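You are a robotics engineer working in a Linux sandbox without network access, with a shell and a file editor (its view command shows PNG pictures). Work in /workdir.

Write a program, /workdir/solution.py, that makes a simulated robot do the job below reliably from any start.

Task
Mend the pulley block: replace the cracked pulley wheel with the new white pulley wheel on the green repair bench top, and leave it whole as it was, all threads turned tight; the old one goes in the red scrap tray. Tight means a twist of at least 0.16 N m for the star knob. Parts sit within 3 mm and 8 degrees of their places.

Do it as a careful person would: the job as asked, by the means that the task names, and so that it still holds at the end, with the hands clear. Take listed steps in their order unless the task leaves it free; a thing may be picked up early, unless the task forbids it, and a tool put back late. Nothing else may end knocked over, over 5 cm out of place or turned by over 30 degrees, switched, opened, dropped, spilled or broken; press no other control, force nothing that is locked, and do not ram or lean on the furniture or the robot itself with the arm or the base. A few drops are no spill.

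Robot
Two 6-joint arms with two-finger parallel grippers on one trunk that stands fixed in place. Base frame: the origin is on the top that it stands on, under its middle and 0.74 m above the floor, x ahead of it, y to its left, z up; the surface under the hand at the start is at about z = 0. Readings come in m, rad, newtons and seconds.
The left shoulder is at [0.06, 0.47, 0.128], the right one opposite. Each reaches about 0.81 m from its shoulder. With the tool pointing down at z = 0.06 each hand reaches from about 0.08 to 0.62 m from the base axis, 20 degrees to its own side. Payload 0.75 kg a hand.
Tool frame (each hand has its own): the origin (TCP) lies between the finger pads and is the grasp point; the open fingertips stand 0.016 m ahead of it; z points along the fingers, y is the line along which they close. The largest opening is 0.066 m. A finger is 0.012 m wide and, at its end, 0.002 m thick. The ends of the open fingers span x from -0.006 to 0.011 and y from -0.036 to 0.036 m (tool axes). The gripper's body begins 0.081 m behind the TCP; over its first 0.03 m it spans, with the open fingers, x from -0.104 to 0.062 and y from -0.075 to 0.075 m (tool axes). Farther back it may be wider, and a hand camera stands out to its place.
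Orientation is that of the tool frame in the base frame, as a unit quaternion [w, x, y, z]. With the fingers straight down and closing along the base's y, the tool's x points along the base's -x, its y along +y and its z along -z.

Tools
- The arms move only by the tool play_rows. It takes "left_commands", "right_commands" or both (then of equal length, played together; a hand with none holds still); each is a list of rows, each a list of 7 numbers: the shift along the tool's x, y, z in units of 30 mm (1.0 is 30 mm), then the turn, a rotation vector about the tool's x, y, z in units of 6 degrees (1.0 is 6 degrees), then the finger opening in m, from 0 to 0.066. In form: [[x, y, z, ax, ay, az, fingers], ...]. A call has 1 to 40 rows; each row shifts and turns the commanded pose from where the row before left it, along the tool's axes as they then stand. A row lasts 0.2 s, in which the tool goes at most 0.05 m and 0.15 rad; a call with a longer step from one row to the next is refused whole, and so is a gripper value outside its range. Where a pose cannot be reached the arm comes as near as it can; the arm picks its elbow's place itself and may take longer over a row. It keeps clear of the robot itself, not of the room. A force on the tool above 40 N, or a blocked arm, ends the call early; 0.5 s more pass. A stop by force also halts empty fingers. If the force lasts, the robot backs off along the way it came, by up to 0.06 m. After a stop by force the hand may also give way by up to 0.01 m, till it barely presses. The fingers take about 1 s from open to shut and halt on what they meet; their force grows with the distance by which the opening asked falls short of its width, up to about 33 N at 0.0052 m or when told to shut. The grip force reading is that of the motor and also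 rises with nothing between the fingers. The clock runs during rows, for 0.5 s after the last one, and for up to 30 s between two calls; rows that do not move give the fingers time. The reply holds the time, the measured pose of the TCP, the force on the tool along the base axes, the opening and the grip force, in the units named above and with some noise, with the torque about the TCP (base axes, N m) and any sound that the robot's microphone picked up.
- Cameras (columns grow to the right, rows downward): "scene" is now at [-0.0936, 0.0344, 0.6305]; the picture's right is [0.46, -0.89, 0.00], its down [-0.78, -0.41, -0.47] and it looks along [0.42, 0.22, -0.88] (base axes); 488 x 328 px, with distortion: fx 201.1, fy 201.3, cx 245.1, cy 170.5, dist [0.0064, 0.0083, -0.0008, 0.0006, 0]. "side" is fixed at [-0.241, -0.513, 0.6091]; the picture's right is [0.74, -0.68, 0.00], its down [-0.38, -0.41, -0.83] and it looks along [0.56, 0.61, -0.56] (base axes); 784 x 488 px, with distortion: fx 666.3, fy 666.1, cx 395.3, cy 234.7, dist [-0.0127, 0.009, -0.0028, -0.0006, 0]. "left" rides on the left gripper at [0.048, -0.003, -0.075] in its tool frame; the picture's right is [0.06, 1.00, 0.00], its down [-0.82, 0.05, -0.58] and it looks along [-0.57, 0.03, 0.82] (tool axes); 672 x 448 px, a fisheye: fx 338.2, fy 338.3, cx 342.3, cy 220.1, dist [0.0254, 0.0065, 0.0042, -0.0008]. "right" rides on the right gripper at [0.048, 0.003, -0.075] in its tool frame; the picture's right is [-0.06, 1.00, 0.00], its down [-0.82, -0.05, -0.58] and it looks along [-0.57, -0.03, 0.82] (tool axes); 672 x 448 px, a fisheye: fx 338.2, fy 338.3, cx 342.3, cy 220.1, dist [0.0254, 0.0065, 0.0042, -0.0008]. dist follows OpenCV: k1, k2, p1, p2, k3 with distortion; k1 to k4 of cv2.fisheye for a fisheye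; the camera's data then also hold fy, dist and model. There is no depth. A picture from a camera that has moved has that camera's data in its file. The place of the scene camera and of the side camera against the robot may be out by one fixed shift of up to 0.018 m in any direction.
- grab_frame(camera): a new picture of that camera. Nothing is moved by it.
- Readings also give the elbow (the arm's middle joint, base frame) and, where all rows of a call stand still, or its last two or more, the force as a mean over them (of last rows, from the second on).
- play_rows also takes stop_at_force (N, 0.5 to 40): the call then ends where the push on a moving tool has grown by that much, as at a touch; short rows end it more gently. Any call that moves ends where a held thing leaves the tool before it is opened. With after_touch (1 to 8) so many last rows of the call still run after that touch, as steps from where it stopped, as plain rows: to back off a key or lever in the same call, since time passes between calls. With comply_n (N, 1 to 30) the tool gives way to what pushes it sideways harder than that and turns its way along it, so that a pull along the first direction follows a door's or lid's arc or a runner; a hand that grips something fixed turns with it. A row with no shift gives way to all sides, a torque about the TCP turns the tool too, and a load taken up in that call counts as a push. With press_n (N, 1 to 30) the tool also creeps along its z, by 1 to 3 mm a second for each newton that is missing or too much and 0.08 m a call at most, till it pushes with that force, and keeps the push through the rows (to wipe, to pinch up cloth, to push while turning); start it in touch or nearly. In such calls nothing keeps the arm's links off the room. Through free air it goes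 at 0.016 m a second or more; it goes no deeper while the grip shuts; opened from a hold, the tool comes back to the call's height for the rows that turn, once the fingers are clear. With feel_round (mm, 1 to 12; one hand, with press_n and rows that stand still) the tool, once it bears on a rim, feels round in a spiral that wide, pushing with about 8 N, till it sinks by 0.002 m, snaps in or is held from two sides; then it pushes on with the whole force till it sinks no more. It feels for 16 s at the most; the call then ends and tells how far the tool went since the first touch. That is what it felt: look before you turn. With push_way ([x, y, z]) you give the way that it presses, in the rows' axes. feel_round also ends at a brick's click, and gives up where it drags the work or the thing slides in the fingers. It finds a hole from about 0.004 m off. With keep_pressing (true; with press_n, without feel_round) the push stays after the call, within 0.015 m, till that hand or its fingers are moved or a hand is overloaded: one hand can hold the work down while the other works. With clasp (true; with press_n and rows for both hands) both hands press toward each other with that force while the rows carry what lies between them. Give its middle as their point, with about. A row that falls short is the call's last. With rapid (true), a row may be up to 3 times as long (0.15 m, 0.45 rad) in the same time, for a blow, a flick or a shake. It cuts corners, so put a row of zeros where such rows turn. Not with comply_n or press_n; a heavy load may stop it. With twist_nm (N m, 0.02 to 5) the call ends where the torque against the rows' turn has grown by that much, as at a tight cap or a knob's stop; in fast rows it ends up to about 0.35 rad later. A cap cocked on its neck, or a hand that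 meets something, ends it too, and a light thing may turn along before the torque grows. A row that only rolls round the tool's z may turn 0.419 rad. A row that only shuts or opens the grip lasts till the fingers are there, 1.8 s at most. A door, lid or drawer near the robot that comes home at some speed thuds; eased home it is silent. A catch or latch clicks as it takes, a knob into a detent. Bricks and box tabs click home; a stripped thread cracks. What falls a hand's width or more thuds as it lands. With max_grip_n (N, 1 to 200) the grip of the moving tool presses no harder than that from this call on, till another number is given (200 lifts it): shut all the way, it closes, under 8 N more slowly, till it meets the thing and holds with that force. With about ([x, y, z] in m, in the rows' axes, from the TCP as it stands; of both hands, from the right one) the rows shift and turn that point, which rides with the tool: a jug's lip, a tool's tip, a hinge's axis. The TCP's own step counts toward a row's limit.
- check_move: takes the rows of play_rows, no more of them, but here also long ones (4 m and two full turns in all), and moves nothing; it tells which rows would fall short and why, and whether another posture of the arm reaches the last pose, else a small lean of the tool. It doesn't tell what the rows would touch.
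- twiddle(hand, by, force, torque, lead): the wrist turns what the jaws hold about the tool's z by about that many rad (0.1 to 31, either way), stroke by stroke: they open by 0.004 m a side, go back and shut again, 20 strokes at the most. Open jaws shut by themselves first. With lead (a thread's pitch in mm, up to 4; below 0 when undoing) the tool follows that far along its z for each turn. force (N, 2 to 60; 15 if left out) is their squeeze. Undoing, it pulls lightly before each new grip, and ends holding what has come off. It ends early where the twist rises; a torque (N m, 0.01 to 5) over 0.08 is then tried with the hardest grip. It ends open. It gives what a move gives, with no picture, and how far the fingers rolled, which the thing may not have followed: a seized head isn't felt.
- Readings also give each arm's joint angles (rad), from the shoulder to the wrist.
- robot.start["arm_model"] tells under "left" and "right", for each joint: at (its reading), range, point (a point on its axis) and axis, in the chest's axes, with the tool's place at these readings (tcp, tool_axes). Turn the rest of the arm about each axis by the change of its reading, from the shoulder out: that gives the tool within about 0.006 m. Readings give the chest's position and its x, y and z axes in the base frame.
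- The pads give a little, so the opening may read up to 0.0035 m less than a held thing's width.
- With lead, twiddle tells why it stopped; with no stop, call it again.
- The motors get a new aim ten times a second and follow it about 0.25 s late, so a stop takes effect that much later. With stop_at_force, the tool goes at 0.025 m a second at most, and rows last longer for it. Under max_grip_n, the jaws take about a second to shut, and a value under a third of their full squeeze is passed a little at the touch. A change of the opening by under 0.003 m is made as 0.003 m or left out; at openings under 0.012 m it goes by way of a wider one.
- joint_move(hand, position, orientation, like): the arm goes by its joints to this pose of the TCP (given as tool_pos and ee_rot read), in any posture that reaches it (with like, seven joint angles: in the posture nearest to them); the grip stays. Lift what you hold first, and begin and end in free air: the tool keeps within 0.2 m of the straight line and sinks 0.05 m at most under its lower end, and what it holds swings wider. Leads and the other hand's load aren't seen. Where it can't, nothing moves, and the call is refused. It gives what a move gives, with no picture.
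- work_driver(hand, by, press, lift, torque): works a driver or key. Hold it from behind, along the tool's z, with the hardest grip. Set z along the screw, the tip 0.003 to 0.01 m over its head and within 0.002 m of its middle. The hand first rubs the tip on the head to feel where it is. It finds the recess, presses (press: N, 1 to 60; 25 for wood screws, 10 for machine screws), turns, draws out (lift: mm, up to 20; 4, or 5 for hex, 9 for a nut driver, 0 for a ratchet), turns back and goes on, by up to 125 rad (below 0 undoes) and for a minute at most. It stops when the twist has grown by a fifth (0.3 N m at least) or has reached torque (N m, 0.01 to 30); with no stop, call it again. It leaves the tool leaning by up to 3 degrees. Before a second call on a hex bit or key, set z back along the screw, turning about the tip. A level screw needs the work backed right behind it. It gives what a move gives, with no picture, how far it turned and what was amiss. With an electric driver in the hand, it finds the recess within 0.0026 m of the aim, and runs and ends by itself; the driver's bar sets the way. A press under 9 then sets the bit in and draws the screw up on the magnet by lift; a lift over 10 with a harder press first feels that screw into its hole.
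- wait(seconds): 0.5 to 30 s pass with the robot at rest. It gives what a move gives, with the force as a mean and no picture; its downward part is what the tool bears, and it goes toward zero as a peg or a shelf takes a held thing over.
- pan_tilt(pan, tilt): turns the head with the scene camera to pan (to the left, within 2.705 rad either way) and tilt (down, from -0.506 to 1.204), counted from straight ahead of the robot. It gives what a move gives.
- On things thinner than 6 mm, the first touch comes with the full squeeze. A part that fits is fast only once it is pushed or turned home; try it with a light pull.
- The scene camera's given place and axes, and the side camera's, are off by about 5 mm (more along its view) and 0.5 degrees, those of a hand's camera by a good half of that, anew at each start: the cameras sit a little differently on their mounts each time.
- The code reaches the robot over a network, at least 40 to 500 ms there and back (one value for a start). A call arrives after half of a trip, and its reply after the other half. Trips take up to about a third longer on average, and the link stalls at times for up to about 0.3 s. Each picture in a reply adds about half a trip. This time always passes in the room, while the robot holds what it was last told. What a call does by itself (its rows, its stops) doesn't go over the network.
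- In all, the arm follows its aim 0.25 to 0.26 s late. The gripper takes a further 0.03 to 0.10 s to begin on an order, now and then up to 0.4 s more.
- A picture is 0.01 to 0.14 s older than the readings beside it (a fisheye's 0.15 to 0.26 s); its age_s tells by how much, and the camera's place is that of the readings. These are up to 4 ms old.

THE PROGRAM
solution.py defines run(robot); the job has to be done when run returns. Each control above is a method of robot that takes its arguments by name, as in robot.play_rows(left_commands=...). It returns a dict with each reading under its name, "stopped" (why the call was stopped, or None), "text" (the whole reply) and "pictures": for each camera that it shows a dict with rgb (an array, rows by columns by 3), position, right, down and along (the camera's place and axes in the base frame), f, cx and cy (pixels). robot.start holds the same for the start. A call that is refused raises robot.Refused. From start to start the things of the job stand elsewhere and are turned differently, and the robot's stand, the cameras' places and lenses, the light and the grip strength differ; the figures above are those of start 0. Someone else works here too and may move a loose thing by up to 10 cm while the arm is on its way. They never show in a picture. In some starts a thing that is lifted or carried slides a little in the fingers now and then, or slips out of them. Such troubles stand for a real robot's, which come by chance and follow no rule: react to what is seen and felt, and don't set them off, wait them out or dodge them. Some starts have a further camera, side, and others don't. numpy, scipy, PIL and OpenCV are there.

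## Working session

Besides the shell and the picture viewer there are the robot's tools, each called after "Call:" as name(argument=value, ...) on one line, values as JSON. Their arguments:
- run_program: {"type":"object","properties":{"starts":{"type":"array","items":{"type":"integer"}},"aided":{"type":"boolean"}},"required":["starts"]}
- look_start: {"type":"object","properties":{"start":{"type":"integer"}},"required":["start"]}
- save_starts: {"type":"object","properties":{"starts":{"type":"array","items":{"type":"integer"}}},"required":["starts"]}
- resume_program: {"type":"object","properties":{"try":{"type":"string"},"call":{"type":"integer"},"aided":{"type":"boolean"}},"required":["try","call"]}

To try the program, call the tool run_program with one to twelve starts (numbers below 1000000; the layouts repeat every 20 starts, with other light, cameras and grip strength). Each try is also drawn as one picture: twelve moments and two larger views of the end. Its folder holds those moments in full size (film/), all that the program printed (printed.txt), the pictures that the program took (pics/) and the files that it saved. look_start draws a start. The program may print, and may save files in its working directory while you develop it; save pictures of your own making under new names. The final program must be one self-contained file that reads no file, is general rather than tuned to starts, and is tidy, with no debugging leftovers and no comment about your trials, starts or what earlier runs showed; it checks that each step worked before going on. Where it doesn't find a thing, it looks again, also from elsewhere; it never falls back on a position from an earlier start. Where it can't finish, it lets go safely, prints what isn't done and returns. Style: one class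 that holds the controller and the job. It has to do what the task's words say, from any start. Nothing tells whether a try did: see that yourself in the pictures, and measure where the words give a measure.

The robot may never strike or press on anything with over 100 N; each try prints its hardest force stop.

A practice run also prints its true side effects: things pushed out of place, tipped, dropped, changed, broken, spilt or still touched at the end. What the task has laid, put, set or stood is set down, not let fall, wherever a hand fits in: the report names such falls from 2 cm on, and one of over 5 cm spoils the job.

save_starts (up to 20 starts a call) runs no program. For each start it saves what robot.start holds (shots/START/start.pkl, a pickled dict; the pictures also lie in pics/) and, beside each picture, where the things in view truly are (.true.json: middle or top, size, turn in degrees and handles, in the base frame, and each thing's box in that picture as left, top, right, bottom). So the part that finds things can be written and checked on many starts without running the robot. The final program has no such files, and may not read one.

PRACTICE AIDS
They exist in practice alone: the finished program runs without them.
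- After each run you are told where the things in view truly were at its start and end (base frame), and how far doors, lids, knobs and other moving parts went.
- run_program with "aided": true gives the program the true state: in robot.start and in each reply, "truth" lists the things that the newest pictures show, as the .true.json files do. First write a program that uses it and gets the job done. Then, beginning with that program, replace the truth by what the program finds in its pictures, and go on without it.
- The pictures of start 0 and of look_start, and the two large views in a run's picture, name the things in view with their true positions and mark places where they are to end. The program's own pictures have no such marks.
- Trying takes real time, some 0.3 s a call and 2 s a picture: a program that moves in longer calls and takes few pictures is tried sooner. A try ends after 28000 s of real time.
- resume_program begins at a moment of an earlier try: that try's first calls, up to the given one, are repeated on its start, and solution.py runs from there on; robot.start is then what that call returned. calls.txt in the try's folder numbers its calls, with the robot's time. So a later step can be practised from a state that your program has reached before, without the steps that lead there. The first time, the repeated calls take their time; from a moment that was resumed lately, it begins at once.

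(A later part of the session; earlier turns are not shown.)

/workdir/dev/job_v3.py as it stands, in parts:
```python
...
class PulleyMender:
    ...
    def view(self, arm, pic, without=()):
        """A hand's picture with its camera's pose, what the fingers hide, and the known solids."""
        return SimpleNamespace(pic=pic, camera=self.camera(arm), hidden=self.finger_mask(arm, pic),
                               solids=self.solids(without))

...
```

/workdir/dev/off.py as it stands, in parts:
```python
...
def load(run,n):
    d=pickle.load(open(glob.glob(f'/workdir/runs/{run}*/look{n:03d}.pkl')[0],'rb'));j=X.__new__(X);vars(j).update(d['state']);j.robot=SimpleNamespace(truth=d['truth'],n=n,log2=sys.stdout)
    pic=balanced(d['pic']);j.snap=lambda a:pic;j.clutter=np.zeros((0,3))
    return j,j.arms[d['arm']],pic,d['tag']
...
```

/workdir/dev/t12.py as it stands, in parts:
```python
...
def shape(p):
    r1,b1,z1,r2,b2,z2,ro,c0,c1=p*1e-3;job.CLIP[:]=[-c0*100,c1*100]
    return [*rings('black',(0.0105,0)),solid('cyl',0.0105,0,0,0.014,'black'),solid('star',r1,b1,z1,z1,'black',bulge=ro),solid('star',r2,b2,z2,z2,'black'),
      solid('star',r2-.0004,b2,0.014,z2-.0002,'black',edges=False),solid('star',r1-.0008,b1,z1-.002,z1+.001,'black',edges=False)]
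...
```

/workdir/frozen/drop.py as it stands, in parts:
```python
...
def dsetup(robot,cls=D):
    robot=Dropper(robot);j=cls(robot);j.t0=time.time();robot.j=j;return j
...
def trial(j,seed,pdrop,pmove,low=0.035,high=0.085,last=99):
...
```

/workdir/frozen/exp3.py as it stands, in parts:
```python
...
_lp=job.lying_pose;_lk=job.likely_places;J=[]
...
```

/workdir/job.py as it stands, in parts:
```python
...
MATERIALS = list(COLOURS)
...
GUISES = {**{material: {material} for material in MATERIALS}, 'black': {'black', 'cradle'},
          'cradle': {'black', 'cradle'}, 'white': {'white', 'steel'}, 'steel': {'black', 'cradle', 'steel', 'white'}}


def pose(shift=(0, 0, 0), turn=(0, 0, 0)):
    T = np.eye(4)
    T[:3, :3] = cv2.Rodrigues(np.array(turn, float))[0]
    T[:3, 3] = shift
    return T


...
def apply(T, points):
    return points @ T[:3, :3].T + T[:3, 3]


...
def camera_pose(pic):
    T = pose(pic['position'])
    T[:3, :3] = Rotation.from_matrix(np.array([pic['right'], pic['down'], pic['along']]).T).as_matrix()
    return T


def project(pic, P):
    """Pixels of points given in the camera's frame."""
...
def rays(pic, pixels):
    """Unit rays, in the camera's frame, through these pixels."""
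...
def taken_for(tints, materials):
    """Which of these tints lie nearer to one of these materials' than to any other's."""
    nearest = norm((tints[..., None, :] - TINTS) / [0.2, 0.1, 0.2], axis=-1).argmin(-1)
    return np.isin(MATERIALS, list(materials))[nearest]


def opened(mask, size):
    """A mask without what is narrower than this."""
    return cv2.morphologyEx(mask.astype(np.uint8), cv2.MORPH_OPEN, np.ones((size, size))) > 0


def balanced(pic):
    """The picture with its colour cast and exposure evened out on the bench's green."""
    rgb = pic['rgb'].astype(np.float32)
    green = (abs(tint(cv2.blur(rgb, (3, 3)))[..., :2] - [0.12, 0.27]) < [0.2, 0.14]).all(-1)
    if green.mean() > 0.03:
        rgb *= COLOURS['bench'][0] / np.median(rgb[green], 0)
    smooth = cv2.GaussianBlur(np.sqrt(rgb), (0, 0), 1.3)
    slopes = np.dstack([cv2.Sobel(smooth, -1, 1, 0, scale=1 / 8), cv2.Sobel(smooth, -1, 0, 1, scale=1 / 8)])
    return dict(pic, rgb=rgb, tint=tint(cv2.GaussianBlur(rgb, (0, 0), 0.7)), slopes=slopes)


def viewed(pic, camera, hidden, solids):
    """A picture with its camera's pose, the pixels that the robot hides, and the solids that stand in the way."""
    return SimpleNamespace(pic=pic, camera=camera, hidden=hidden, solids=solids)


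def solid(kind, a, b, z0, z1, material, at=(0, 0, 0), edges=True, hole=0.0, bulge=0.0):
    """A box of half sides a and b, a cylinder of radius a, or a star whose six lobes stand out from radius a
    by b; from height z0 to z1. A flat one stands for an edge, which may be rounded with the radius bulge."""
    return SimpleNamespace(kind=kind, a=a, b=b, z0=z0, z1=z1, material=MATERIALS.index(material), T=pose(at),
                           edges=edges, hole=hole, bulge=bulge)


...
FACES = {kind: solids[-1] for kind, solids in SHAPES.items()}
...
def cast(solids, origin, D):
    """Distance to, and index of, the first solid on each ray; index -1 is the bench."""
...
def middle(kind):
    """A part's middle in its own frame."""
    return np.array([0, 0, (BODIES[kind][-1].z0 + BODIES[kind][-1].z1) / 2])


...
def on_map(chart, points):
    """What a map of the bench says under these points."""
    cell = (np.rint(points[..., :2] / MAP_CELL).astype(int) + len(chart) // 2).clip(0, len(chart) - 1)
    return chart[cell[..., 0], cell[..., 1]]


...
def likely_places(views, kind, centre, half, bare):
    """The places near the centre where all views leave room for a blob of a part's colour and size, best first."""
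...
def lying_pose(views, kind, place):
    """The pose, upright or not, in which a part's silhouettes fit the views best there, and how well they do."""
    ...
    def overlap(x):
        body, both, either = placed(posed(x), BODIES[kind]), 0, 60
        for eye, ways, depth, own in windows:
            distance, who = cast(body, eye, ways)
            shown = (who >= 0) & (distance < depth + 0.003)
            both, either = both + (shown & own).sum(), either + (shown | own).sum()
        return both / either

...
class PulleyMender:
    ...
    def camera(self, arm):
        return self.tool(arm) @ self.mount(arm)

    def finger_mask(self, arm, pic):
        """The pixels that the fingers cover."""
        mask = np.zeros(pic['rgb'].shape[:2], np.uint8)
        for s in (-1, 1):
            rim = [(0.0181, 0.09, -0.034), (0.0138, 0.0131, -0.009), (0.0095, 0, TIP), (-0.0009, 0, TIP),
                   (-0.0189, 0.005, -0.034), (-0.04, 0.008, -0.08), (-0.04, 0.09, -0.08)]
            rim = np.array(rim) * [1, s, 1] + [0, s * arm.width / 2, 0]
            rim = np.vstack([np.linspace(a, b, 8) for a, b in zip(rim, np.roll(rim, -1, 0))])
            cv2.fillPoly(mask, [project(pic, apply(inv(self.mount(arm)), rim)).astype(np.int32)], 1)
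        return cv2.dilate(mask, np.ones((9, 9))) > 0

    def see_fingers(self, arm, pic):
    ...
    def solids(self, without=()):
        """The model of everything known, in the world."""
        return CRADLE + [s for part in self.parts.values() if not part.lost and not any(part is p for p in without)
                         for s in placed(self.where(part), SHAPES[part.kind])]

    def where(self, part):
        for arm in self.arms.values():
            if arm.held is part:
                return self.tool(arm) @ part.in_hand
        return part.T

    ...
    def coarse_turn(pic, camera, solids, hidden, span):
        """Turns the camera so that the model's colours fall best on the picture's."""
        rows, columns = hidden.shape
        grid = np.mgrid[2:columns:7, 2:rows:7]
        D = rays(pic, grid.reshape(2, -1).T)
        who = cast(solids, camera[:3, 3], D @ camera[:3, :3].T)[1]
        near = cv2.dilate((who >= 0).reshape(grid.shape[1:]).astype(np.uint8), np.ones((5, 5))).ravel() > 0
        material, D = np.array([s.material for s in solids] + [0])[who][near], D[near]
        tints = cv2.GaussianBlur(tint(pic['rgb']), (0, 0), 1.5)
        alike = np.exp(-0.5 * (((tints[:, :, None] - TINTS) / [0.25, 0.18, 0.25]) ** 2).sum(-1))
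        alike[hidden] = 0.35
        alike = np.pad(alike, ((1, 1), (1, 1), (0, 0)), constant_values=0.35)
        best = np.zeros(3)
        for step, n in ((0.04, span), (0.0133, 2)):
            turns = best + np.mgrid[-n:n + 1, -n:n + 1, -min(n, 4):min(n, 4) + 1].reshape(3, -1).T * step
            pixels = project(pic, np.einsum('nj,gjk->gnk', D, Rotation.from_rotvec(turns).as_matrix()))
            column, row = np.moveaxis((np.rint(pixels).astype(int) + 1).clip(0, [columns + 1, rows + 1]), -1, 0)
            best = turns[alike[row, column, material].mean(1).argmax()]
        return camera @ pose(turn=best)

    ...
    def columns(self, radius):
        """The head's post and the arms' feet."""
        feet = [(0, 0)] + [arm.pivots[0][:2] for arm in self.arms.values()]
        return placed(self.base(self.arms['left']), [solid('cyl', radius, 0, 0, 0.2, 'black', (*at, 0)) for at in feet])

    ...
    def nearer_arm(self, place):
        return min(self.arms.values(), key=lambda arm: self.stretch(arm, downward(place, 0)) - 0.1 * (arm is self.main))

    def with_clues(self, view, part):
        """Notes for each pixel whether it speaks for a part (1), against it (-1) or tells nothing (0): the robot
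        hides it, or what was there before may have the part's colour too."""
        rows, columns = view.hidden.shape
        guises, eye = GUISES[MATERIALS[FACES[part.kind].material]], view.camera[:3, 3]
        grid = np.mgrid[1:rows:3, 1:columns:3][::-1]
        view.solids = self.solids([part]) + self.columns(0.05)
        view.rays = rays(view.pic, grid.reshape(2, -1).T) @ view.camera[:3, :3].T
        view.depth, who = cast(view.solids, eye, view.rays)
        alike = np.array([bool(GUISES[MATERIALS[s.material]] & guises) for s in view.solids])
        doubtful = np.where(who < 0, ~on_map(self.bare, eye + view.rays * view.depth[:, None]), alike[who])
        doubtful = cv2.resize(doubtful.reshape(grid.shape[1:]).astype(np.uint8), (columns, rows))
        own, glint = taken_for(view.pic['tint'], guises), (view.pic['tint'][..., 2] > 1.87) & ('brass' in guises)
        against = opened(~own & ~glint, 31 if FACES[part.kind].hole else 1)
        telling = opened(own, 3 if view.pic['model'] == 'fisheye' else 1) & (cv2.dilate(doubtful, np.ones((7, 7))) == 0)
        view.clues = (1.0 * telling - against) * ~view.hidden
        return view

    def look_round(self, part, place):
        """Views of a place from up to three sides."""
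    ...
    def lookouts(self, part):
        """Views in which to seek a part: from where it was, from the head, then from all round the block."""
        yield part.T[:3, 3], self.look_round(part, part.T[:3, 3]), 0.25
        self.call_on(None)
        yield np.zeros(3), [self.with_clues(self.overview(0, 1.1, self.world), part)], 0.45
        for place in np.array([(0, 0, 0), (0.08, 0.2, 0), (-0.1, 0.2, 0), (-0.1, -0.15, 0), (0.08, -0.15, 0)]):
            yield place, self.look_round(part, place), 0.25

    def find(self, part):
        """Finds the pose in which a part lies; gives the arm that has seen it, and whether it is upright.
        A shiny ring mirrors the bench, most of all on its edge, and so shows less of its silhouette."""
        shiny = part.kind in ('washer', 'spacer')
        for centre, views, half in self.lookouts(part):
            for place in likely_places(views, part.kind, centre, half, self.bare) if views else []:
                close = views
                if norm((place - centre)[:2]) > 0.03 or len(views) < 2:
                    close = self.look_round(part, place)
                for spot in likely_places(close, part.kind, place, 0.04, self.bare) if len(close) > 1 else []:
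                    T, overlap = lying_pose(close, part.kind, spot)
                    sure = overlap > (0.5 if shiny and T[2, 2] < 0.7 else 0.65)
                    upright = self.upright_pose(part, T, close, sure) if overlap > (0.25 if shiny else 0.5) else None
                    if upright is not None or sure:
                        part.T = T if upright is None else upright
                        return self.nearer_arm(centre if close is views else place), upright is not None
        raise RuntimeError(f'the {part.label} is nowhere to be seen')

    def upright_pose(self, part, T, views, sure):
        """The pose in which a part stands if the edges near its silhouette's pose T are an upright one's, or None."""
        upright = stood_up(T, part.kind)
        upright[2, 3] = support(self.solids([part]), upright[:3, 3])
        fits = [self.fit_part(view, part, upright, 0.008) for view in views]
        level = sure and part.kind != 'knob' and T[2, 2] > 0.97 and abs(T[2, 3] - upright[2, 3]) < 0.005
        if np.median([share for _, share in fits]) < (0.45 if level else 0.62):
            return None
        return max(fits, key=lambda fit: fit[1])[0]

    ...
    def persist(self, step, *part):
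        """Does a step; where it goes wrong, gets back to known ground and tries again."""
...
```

View /workdir/view/a.png

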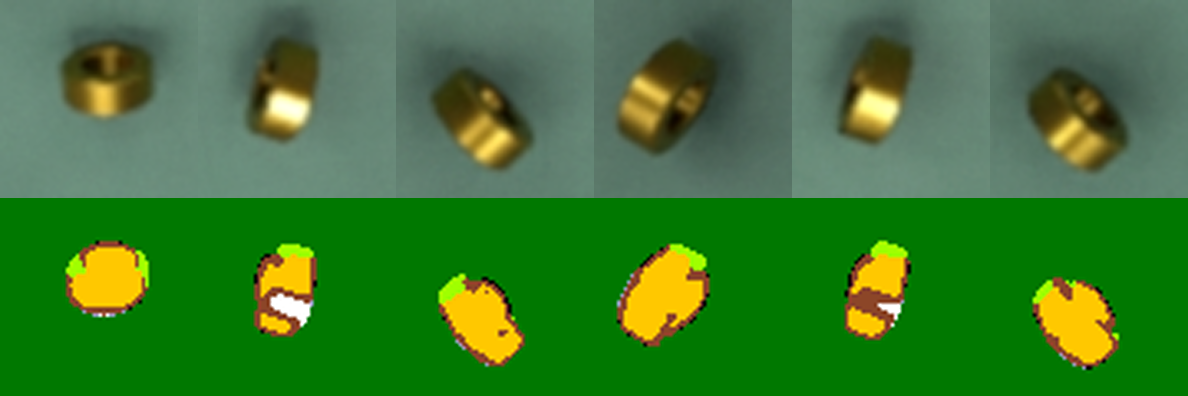

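```bash
cd /workdir && python - <<'E'
s=open('job.py').read()
old=s[s.index("        own, glint = taken_for("):s.index("        telling = opened(own")]
new='''        own = taken_for(view.pic['tint'], guises)
        if part.kind == 'spacer':
            plain = np.array([MATERIALS[s.material] == 'red' for s in view.solids] + [True])[who]
            own |= widened(own, 13) & taken_for(view.pic['tint'], SHEEN) & ~widened(per_pixel(~plain), 7)
        against = opened(~own, 31 if FACES[part.kind].hole else 1)
'''
s=s.replace(old,new)
s=s.replace("""        doubtful = cv2.resize(doubtful.reshape(grid.shape[1:]).astype(np.uint8), (columns, rows))
""","")
s=s.replace("""        telling = opened(own, 3 if view.pic['model'] == 'fisheye' else 1) & (cv2.dilate(doubtful, np.ones((7, 7))) == 0)
""","""        telling = opened(own, 3 if view.pic['model'] == 'fisheye' else 1) & ~widened(per_pixel(doubtful), 7)
""")
s=s.replace("""        view.solids = self.solids([part]) + self.columns(0.05)
        view.rays =""","""
        def per_pixel(values):
            return cv2.resize(values.reshape(grid.shape[1:]).astype(np.uint8), (columns, rows))

        view.solids = self.solids([part]) + self.columns(0.05)
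        view.rays =""")
s=s.replace('''def balanced(pic):''','''def widened(mask, size):
    return cv2.dilate(mask.astype(np.uint8), np.ones((size, size))) > 0


def balanced(pic):''')
s=s.replace("""'steel': {'black', 'cradle', 'steel', 'white'}}
""","""'steel': {'black', 'cradle', 'steel', 'white'}}
# The colours of the glints and reflections on brass.
SHEEN = ('white', 'brown', 'lime')
""")
s=s.replace("BODIES[kind]), 0, 60\n","BODIES[kind]), 0, min(60, 1.6e5 * FACES[kind].a ** 2)\n")
s=s.replace("        return cv2.dilate(mask, np.ones((9, 9))) > 0\n","        return widened(mask, 9)\n")
s=s.replace("near = cv2.dilate((who >= 0).reshape(grid.shape[1:]).astype(np.uint8), np.ones((5, 5))).ravel() > 0","near = widened((who >= 0).reshape(grid.shape[1:]), 5).ravel()")
open('job.py','w').write(s)
E
awk 'length>120' job.py; grep -n -A26 "def with_clues" job.py; cd dev; cat > t_117.py <<'E'
from cases import *
from exp3 import _lk,_lp
import json
j=load('028_start91',266)[0];part=next(p for p in j.parts.values() if p.lost);j.bare[:]=True;j.solids=lambda *a:[solid('cyl',.01,0,0,.01,'black',(5,5,0))];j.columns=lambda r:[]
P=np.array([.133,.078,.0097]);sh0=pose((0,0,0))
for ns in ((180,182,184),(204,206,209),(200,211)):
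    views=[]
    for n in ns:
        f=glob.glob(f'/workdir/runs/031_start117/pics/{n}_*.json')[0];pic=json.load(open(f));pic['rgb']=cv2.imread(f[:-4]+'png')[...,::-1];pic=balanced(pic);C=camera_pose(pic)
        c=project(pic,apply(inv(C),P)).astype(int);m=np.zeros((448,672),bool);m[c[1]-25:c[1]+25,c[0]-25:c[0]+25]=1
        r,cc=np.nonzero(m&taken_for(pic['tint'],['brass','brown','lime','white']));d=rays(pic,[[cc.mean(),r.mean()]])[0];e=apply(inv(C),P);e/=norm(e)
        C=C@pose(turn=np.cross(d,e));views.append(j.with_clues(viewed(pic,C,~widened(m,40),[]),part))
    for p in _lk(views,'spacer',P,0.04,j.bare):
        T,o=_lp(views,'spacer',p);print(ns,f"{o:.2f} t{np.degrees(np.arccos(T[2,2])):.0f} {np.round(apply(T,middle('spacer'))*1e3)} az {np.degrees(np.arctan2(T[1,2],T[0,2])):.0f}")
E
python t_117.py; python t_all.py washer,spacer 025_start73 025_start79 027 028 2>&1 | sed 's/np.float64//g' | cut -c1-620 | grep -vE 'washer . TRUE (0|180) 0.[6-9]. t0 UP$'
```

```text
1279:    def with_clues(self, view, part):
1280-        """Notes for each pixel whether it speaks for a part (1), against it (-1) or tells nothing (0): the robot
1281-        hides it, or what was there before may have the part's colour too."""
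1282-        rows, columns = view.hidden.shape
1283-        guises, eye = GUISES[MATERIALS[FACES[part.kind].material]], view.camera[:3, 3]
1284-        grid = np.mgrid[1:rows:3, 1:columns:3][::-1]
1285-
1286-        def per_pixel(values):
1287-            return cv2.resize(values.reshape(grid.shape[1:]).astype(np.uint8), (columns, rows))
1288-
1289-        view.solids = self.solids([part]) + self.columns(0.05)
1290-        view.rays = rays(view.pic, grid.reshape(2, -1).T) @ view.camera[:3, :3].T
1291-        view.depth, who = cast(view.solids, eye, view.rays)
1292-        alike = np.array([bool(GUISES[MATERIALS[s.material]] & guises) for s in view.solids])
1293-        doubtful = np.where(who < 0, ~on_map(self.bare, eye + view.rays * view.depth[:, None]), alike[who])
1294-        own = taken_for(view.pic['tint'], guises)
1295-        if part.kind == 'spacer':
1296-            plain = np.array([MATERIALS[s.material] == 'red' for s in view.solids] + [True])[who]
1297-            own |= widened(own, 13) & taken_for(view.pic['tint'], SHEEN) & ~widened(per_pixel(~plain), 7)
1298-        against = opened(~own, 31 if FACES[part.kind].hole else 1)
1299-        telling = opened(own, 3 if view.pic['model'] == 'fisheye' else 1) & ~widened(per_pixel(doubtful), 7)
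1300-        view.clues = (1.0 * telling - against) * ~view.hidden
1301-        return view
1302-
1303-    def look_round(self, part, place):
1304-        """Views of a place from up to three sides."""
1305-        arm, points, views = self.nearer_arm(place), self.obstacles(), []
(180, 182, 184) 0.78 t90 [133.  78.  10.] az -1
(204, 206, 209) 0.78 t90 [133.  78.  10.] az -3
(200, 211) 0.70 t90 [131.  76.  10.] az 166
(200, 211) 0.41 t90 [167. 120.  37.] az 127
025 73 143 washer 3 TRUE 54 0.69 t90 | false 0.00 t0 | false 0.00 t0
025 73 150 washer 3 false 0.47 t90
025 73 187 washer 3 
025 79 278 washer 3 TRUE 0 0.78 t24 | false 0.00 t0 | false 0.01 t90
027 81 275 spacer 3 TRUE 0 0.79 t0 UP
027 82 292 spacer 3 TRUE 180 0.82 t0 UP
027 83 239 spacer 3 TRUE 180 0.87 t0 UP
027 87 160 washer 2 false 0.30 t79 | false 0.43 t0 | false 0.38 t25
027 88 328 spacer 3 TRUE 0 0.86 t0 UP
027 90 161 washer 3 TRUE 0 0.89 t0 UP | false 0.46 t90
027 90 427 washer 3 
028 00 291 spacer 3 TRUE 0 0.74 t0 UP | false 0.27 t90
028 91 266 spacer 3 TRUE 0 0.88 t0 UP
028 92 222 spacer 3 TRUE 0 0.88 t0 UP
028 93 523 washer 3 false 0.58 t0 | TRUE 0 0.78 t0 UP
028 93 569 washer 3 false 0.49 t0 | false 0.45 t0
028 93 716 washer 3 false 0.39 t90 | false 0.34 t90 | false 0.48 t90
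028 93 857 washer 3 false 0.39 t90 | false 0.49 t90 | false 0.36 t90
028 94 247 spacer 3 TRUE 0 0.83 t0 UP
028 94 357 spacer 3 TRUE 0 0.87 t0 UP
028 96 476 spacer 3 TRUE 0 0.87 t0 UP
028 97 230 spacer 2 TRUE 0 0.84 t0 UP
028 98 211 spacer 3 false 0.86 t0 UP
028 99 143 washer 2 TRUE 90 0.49 t90
028 99 177 washer 3 TRUE 90 0.63 t90
028 99 188 washer 3 false 0.61 t0 | false 0.51 t90
028 99 206 washer 2 TRUE 90 0.50 t90
028 99 289 washer 3 false 0.46 t90 | false 0.43 t90 | false 0.45 t90
028 99 338 washer 3 false 0.56 t90 | false 0.41 t90 | false 0.25 t90
028 99 501 washer 3 false 0.47 t90 | false 0.44 t90
true [(0.49), (0.5), (0.63), (0.69), (0.74), (0.78), (0.78), (0.79), (0.81), (0.82), (0.83), (0.83), (0.83), (0.83), (0.83), (0.84), (0.84), (0.84), (0.84), (0.84), (0.85), (0.85), (0.85), (0.85), (0.85), (0.86), (0.86), (0.86), (0.86), (0.86), (0.87), (0.87), (0.87), (0.87), (0.87), (0.87), (0.87), (0.87), (0.87), (0.87), (0.87), (0.88), (0.88), (0.88), (0.89), (0.89), (0.89), (0.89), (0.89)]
false [(0.27), (0.3), (0.34), (0.36), (0.38), (0.39), (0.39), (0.41), (0.43), (0.43), (0.44), (0.45), (0.45), (0.46), (0.46), (0.47), (0.47), (0.48), (0.49), (0.49), (0.51), (0.56), (0.58), (0.61), (0.86)]
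```

```bash
cd /workdir && python - <<'E'
s=open('job.py').read()
old=s[s.index("    def with_clues(self, view, part):"):s.index("    def look_round(self")]
new='''    def with_clues(self, view, part):
        """Notes for each pixel whether it speaks for a part (1), against it (-1) or tells nothing (0): the robot
        hides it, or what was there before may have the part's colour too."""
        rows, columns = view.hidden.shape
        guises, eye = GUISES[MATERIALS[FACES[part.kind].material]], view.camera[:3, 3]
        grid = np.mgrid[1:rows:3, 1:columns:3][::-1]
        view.solids = self.solids([part]) + self.columns(0.05)
        view.rays = rays(view.pic, grid.reshape(2, -1).T) @ view.camera[:3, :3].T
        view.depth, who = cast(view.solids, eye, view.rays)

        def unexplained(colours):
            alike = np.array([bool(GUISES[MATERIALS[s.material]] & colours) for s in view.solids])
            doubtful = np.where(who < 0, ~on_map(self.bare, eye + view.rays * view.depth[:, None]), alike[who])
            doubtful = cv2.resize(doubtful.reshape(grid.shape[1:]).astype(np.uint8), (columns, rows))
            return taken_for(view.pic['tint'], colours) & ~widened(doubtful, 7)

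        own, telling = taken_for(view.pic['tint'], guises), unexplained(guises)
        if part.kind == 'spacer':
            telling |= widened(own, 13) & unexplained(SHEEN)
        against = opened(~own & ~telling, 31 if FACES[part.kind].hole else 1)
        view.clues = (1.0 * opened(telling, 3 if view.pic['model'] == 'fisheye' else 1) - against) * ~view.hidden
        return view

'''
s=s.replace(old,new).replace("SHEEN = ('white', 'brown', 'lime')","SHEEN = {'white', 'brown', 'lime'}")
old=s[s.index("    def find(self, part):"):s.index("    def upright_pose(self")]
new='''    def find(self, part):
        """Finds the pose in which a part lies; gives the arm that has seen it, and whether it is upright."""
        for centre, views, half in self.lookouts(part):
            for place in likely_places(views, part.kind, centre, half, self.bare) if views else []:
                close = views
                if norm((place - centre)[:2]) > 0.03 or len(views) < 2:
                    close = self.look_round(part, place)
                for spot in likely_places(close, part.kind, place, 0.04, self.bare) if len(close) > 1 else []:
                    T, overlap = lying_pose(close, part.kind, spot)
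                    # A washer on its edge mirrors the bench, and so shows less of its silhouette.
                    sure = overlap > (0.55 if part.kind == 'washer' and T[2, 2] < 0.7 else 0.65)
                    upright = self.upright_pose(part, T, close, sure) if overlap > 0.45 else None
                    if upright is not None or sure:
                        part.T = T if upright is None else upright
                        return self.nearer_arm(centre if close is views else place), upright is not None
        raise RuntimeError(f'the {part.label} is nowhere to be seen')

'''
s=s.replace(old,new)
open('job.py','w').write(s)
E
awk 'length>120' job.py; cd dev; python t_117.py; python t_all.py spacer 025_start74 025_start78 027 028 2>&1 | sed 's/np.float64//g' | cut -c1-320 | grep -vE 'spacer . $'; cd ..; cp job.py dev/exp3.py dev/drop.py frozen/; cat > solution.py <<'E'
import sys; sys.path[:0]=['/workdir/frozen']
import job
sys.path[1:1]=['/workdir/dev']
from drop import *
@guarded
def run(robot):
    seed=int(abs(robot.start['left_tool_pos'][0])*1e4)
    j=dsetup(robot);j.persist(j.prepare)
    trial(j,seed,0.6,0.15,0.025,0.1)
E
```

```text
(180, 182, 184) 0.78 t90 [133.  78.  10.] az -1
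(204, 206, 209) 0.78 t90 [133.  78.  10.] az -3
(200, 211) 0.70 t90 [131.  76.  10.] az 166
(200, 211) 0.41 t90 [167. 120.  37.] az 127
025 74 372 spacer 3 TRUE 0 0.86 t0 UP
025 78 188 spacer 3 TRUE 0 0.83 t0
027 81 275 spacer 3 TRUE 0 0.79 t0 UP
027 82 292 spacer 3 TRUE 180 0.82 t0 UP
027 83 239 spacer 3 TRUE 180 0.87 t0 UP
027 88 328 spacer 3 TRUE 0 0.86 t0 UP
028 00 291 spacer 3 TRUE 0 0.74 t0 UP | false 0.27 t90
028 91 266 spacer 3 TRUE 0 0.88 t0 UP
028 92 222 spacer 3 TRUE 0 0.88 t0 UP
028 94 247 spacer 3 TRUE 0 0.83 t0 UP
028 94 357 spacer 3 TRUE 0 0.87 t0 UP
028 96 476 spacer 3 TRUE 0 0.87 t0 UP
028 97 230 spacer 2 TRUE 0 0.84 t0 UP
028 98 211 spacer 3 false 0.86 t0 UP
true [(0.74), (0.79), (0.82), (0.83), (0.83), (0.84), (0.86), (0.86), (0.87), (0.87), (0.87), (0.88), (0.88)]
false [(0.27), (0.86)]
```

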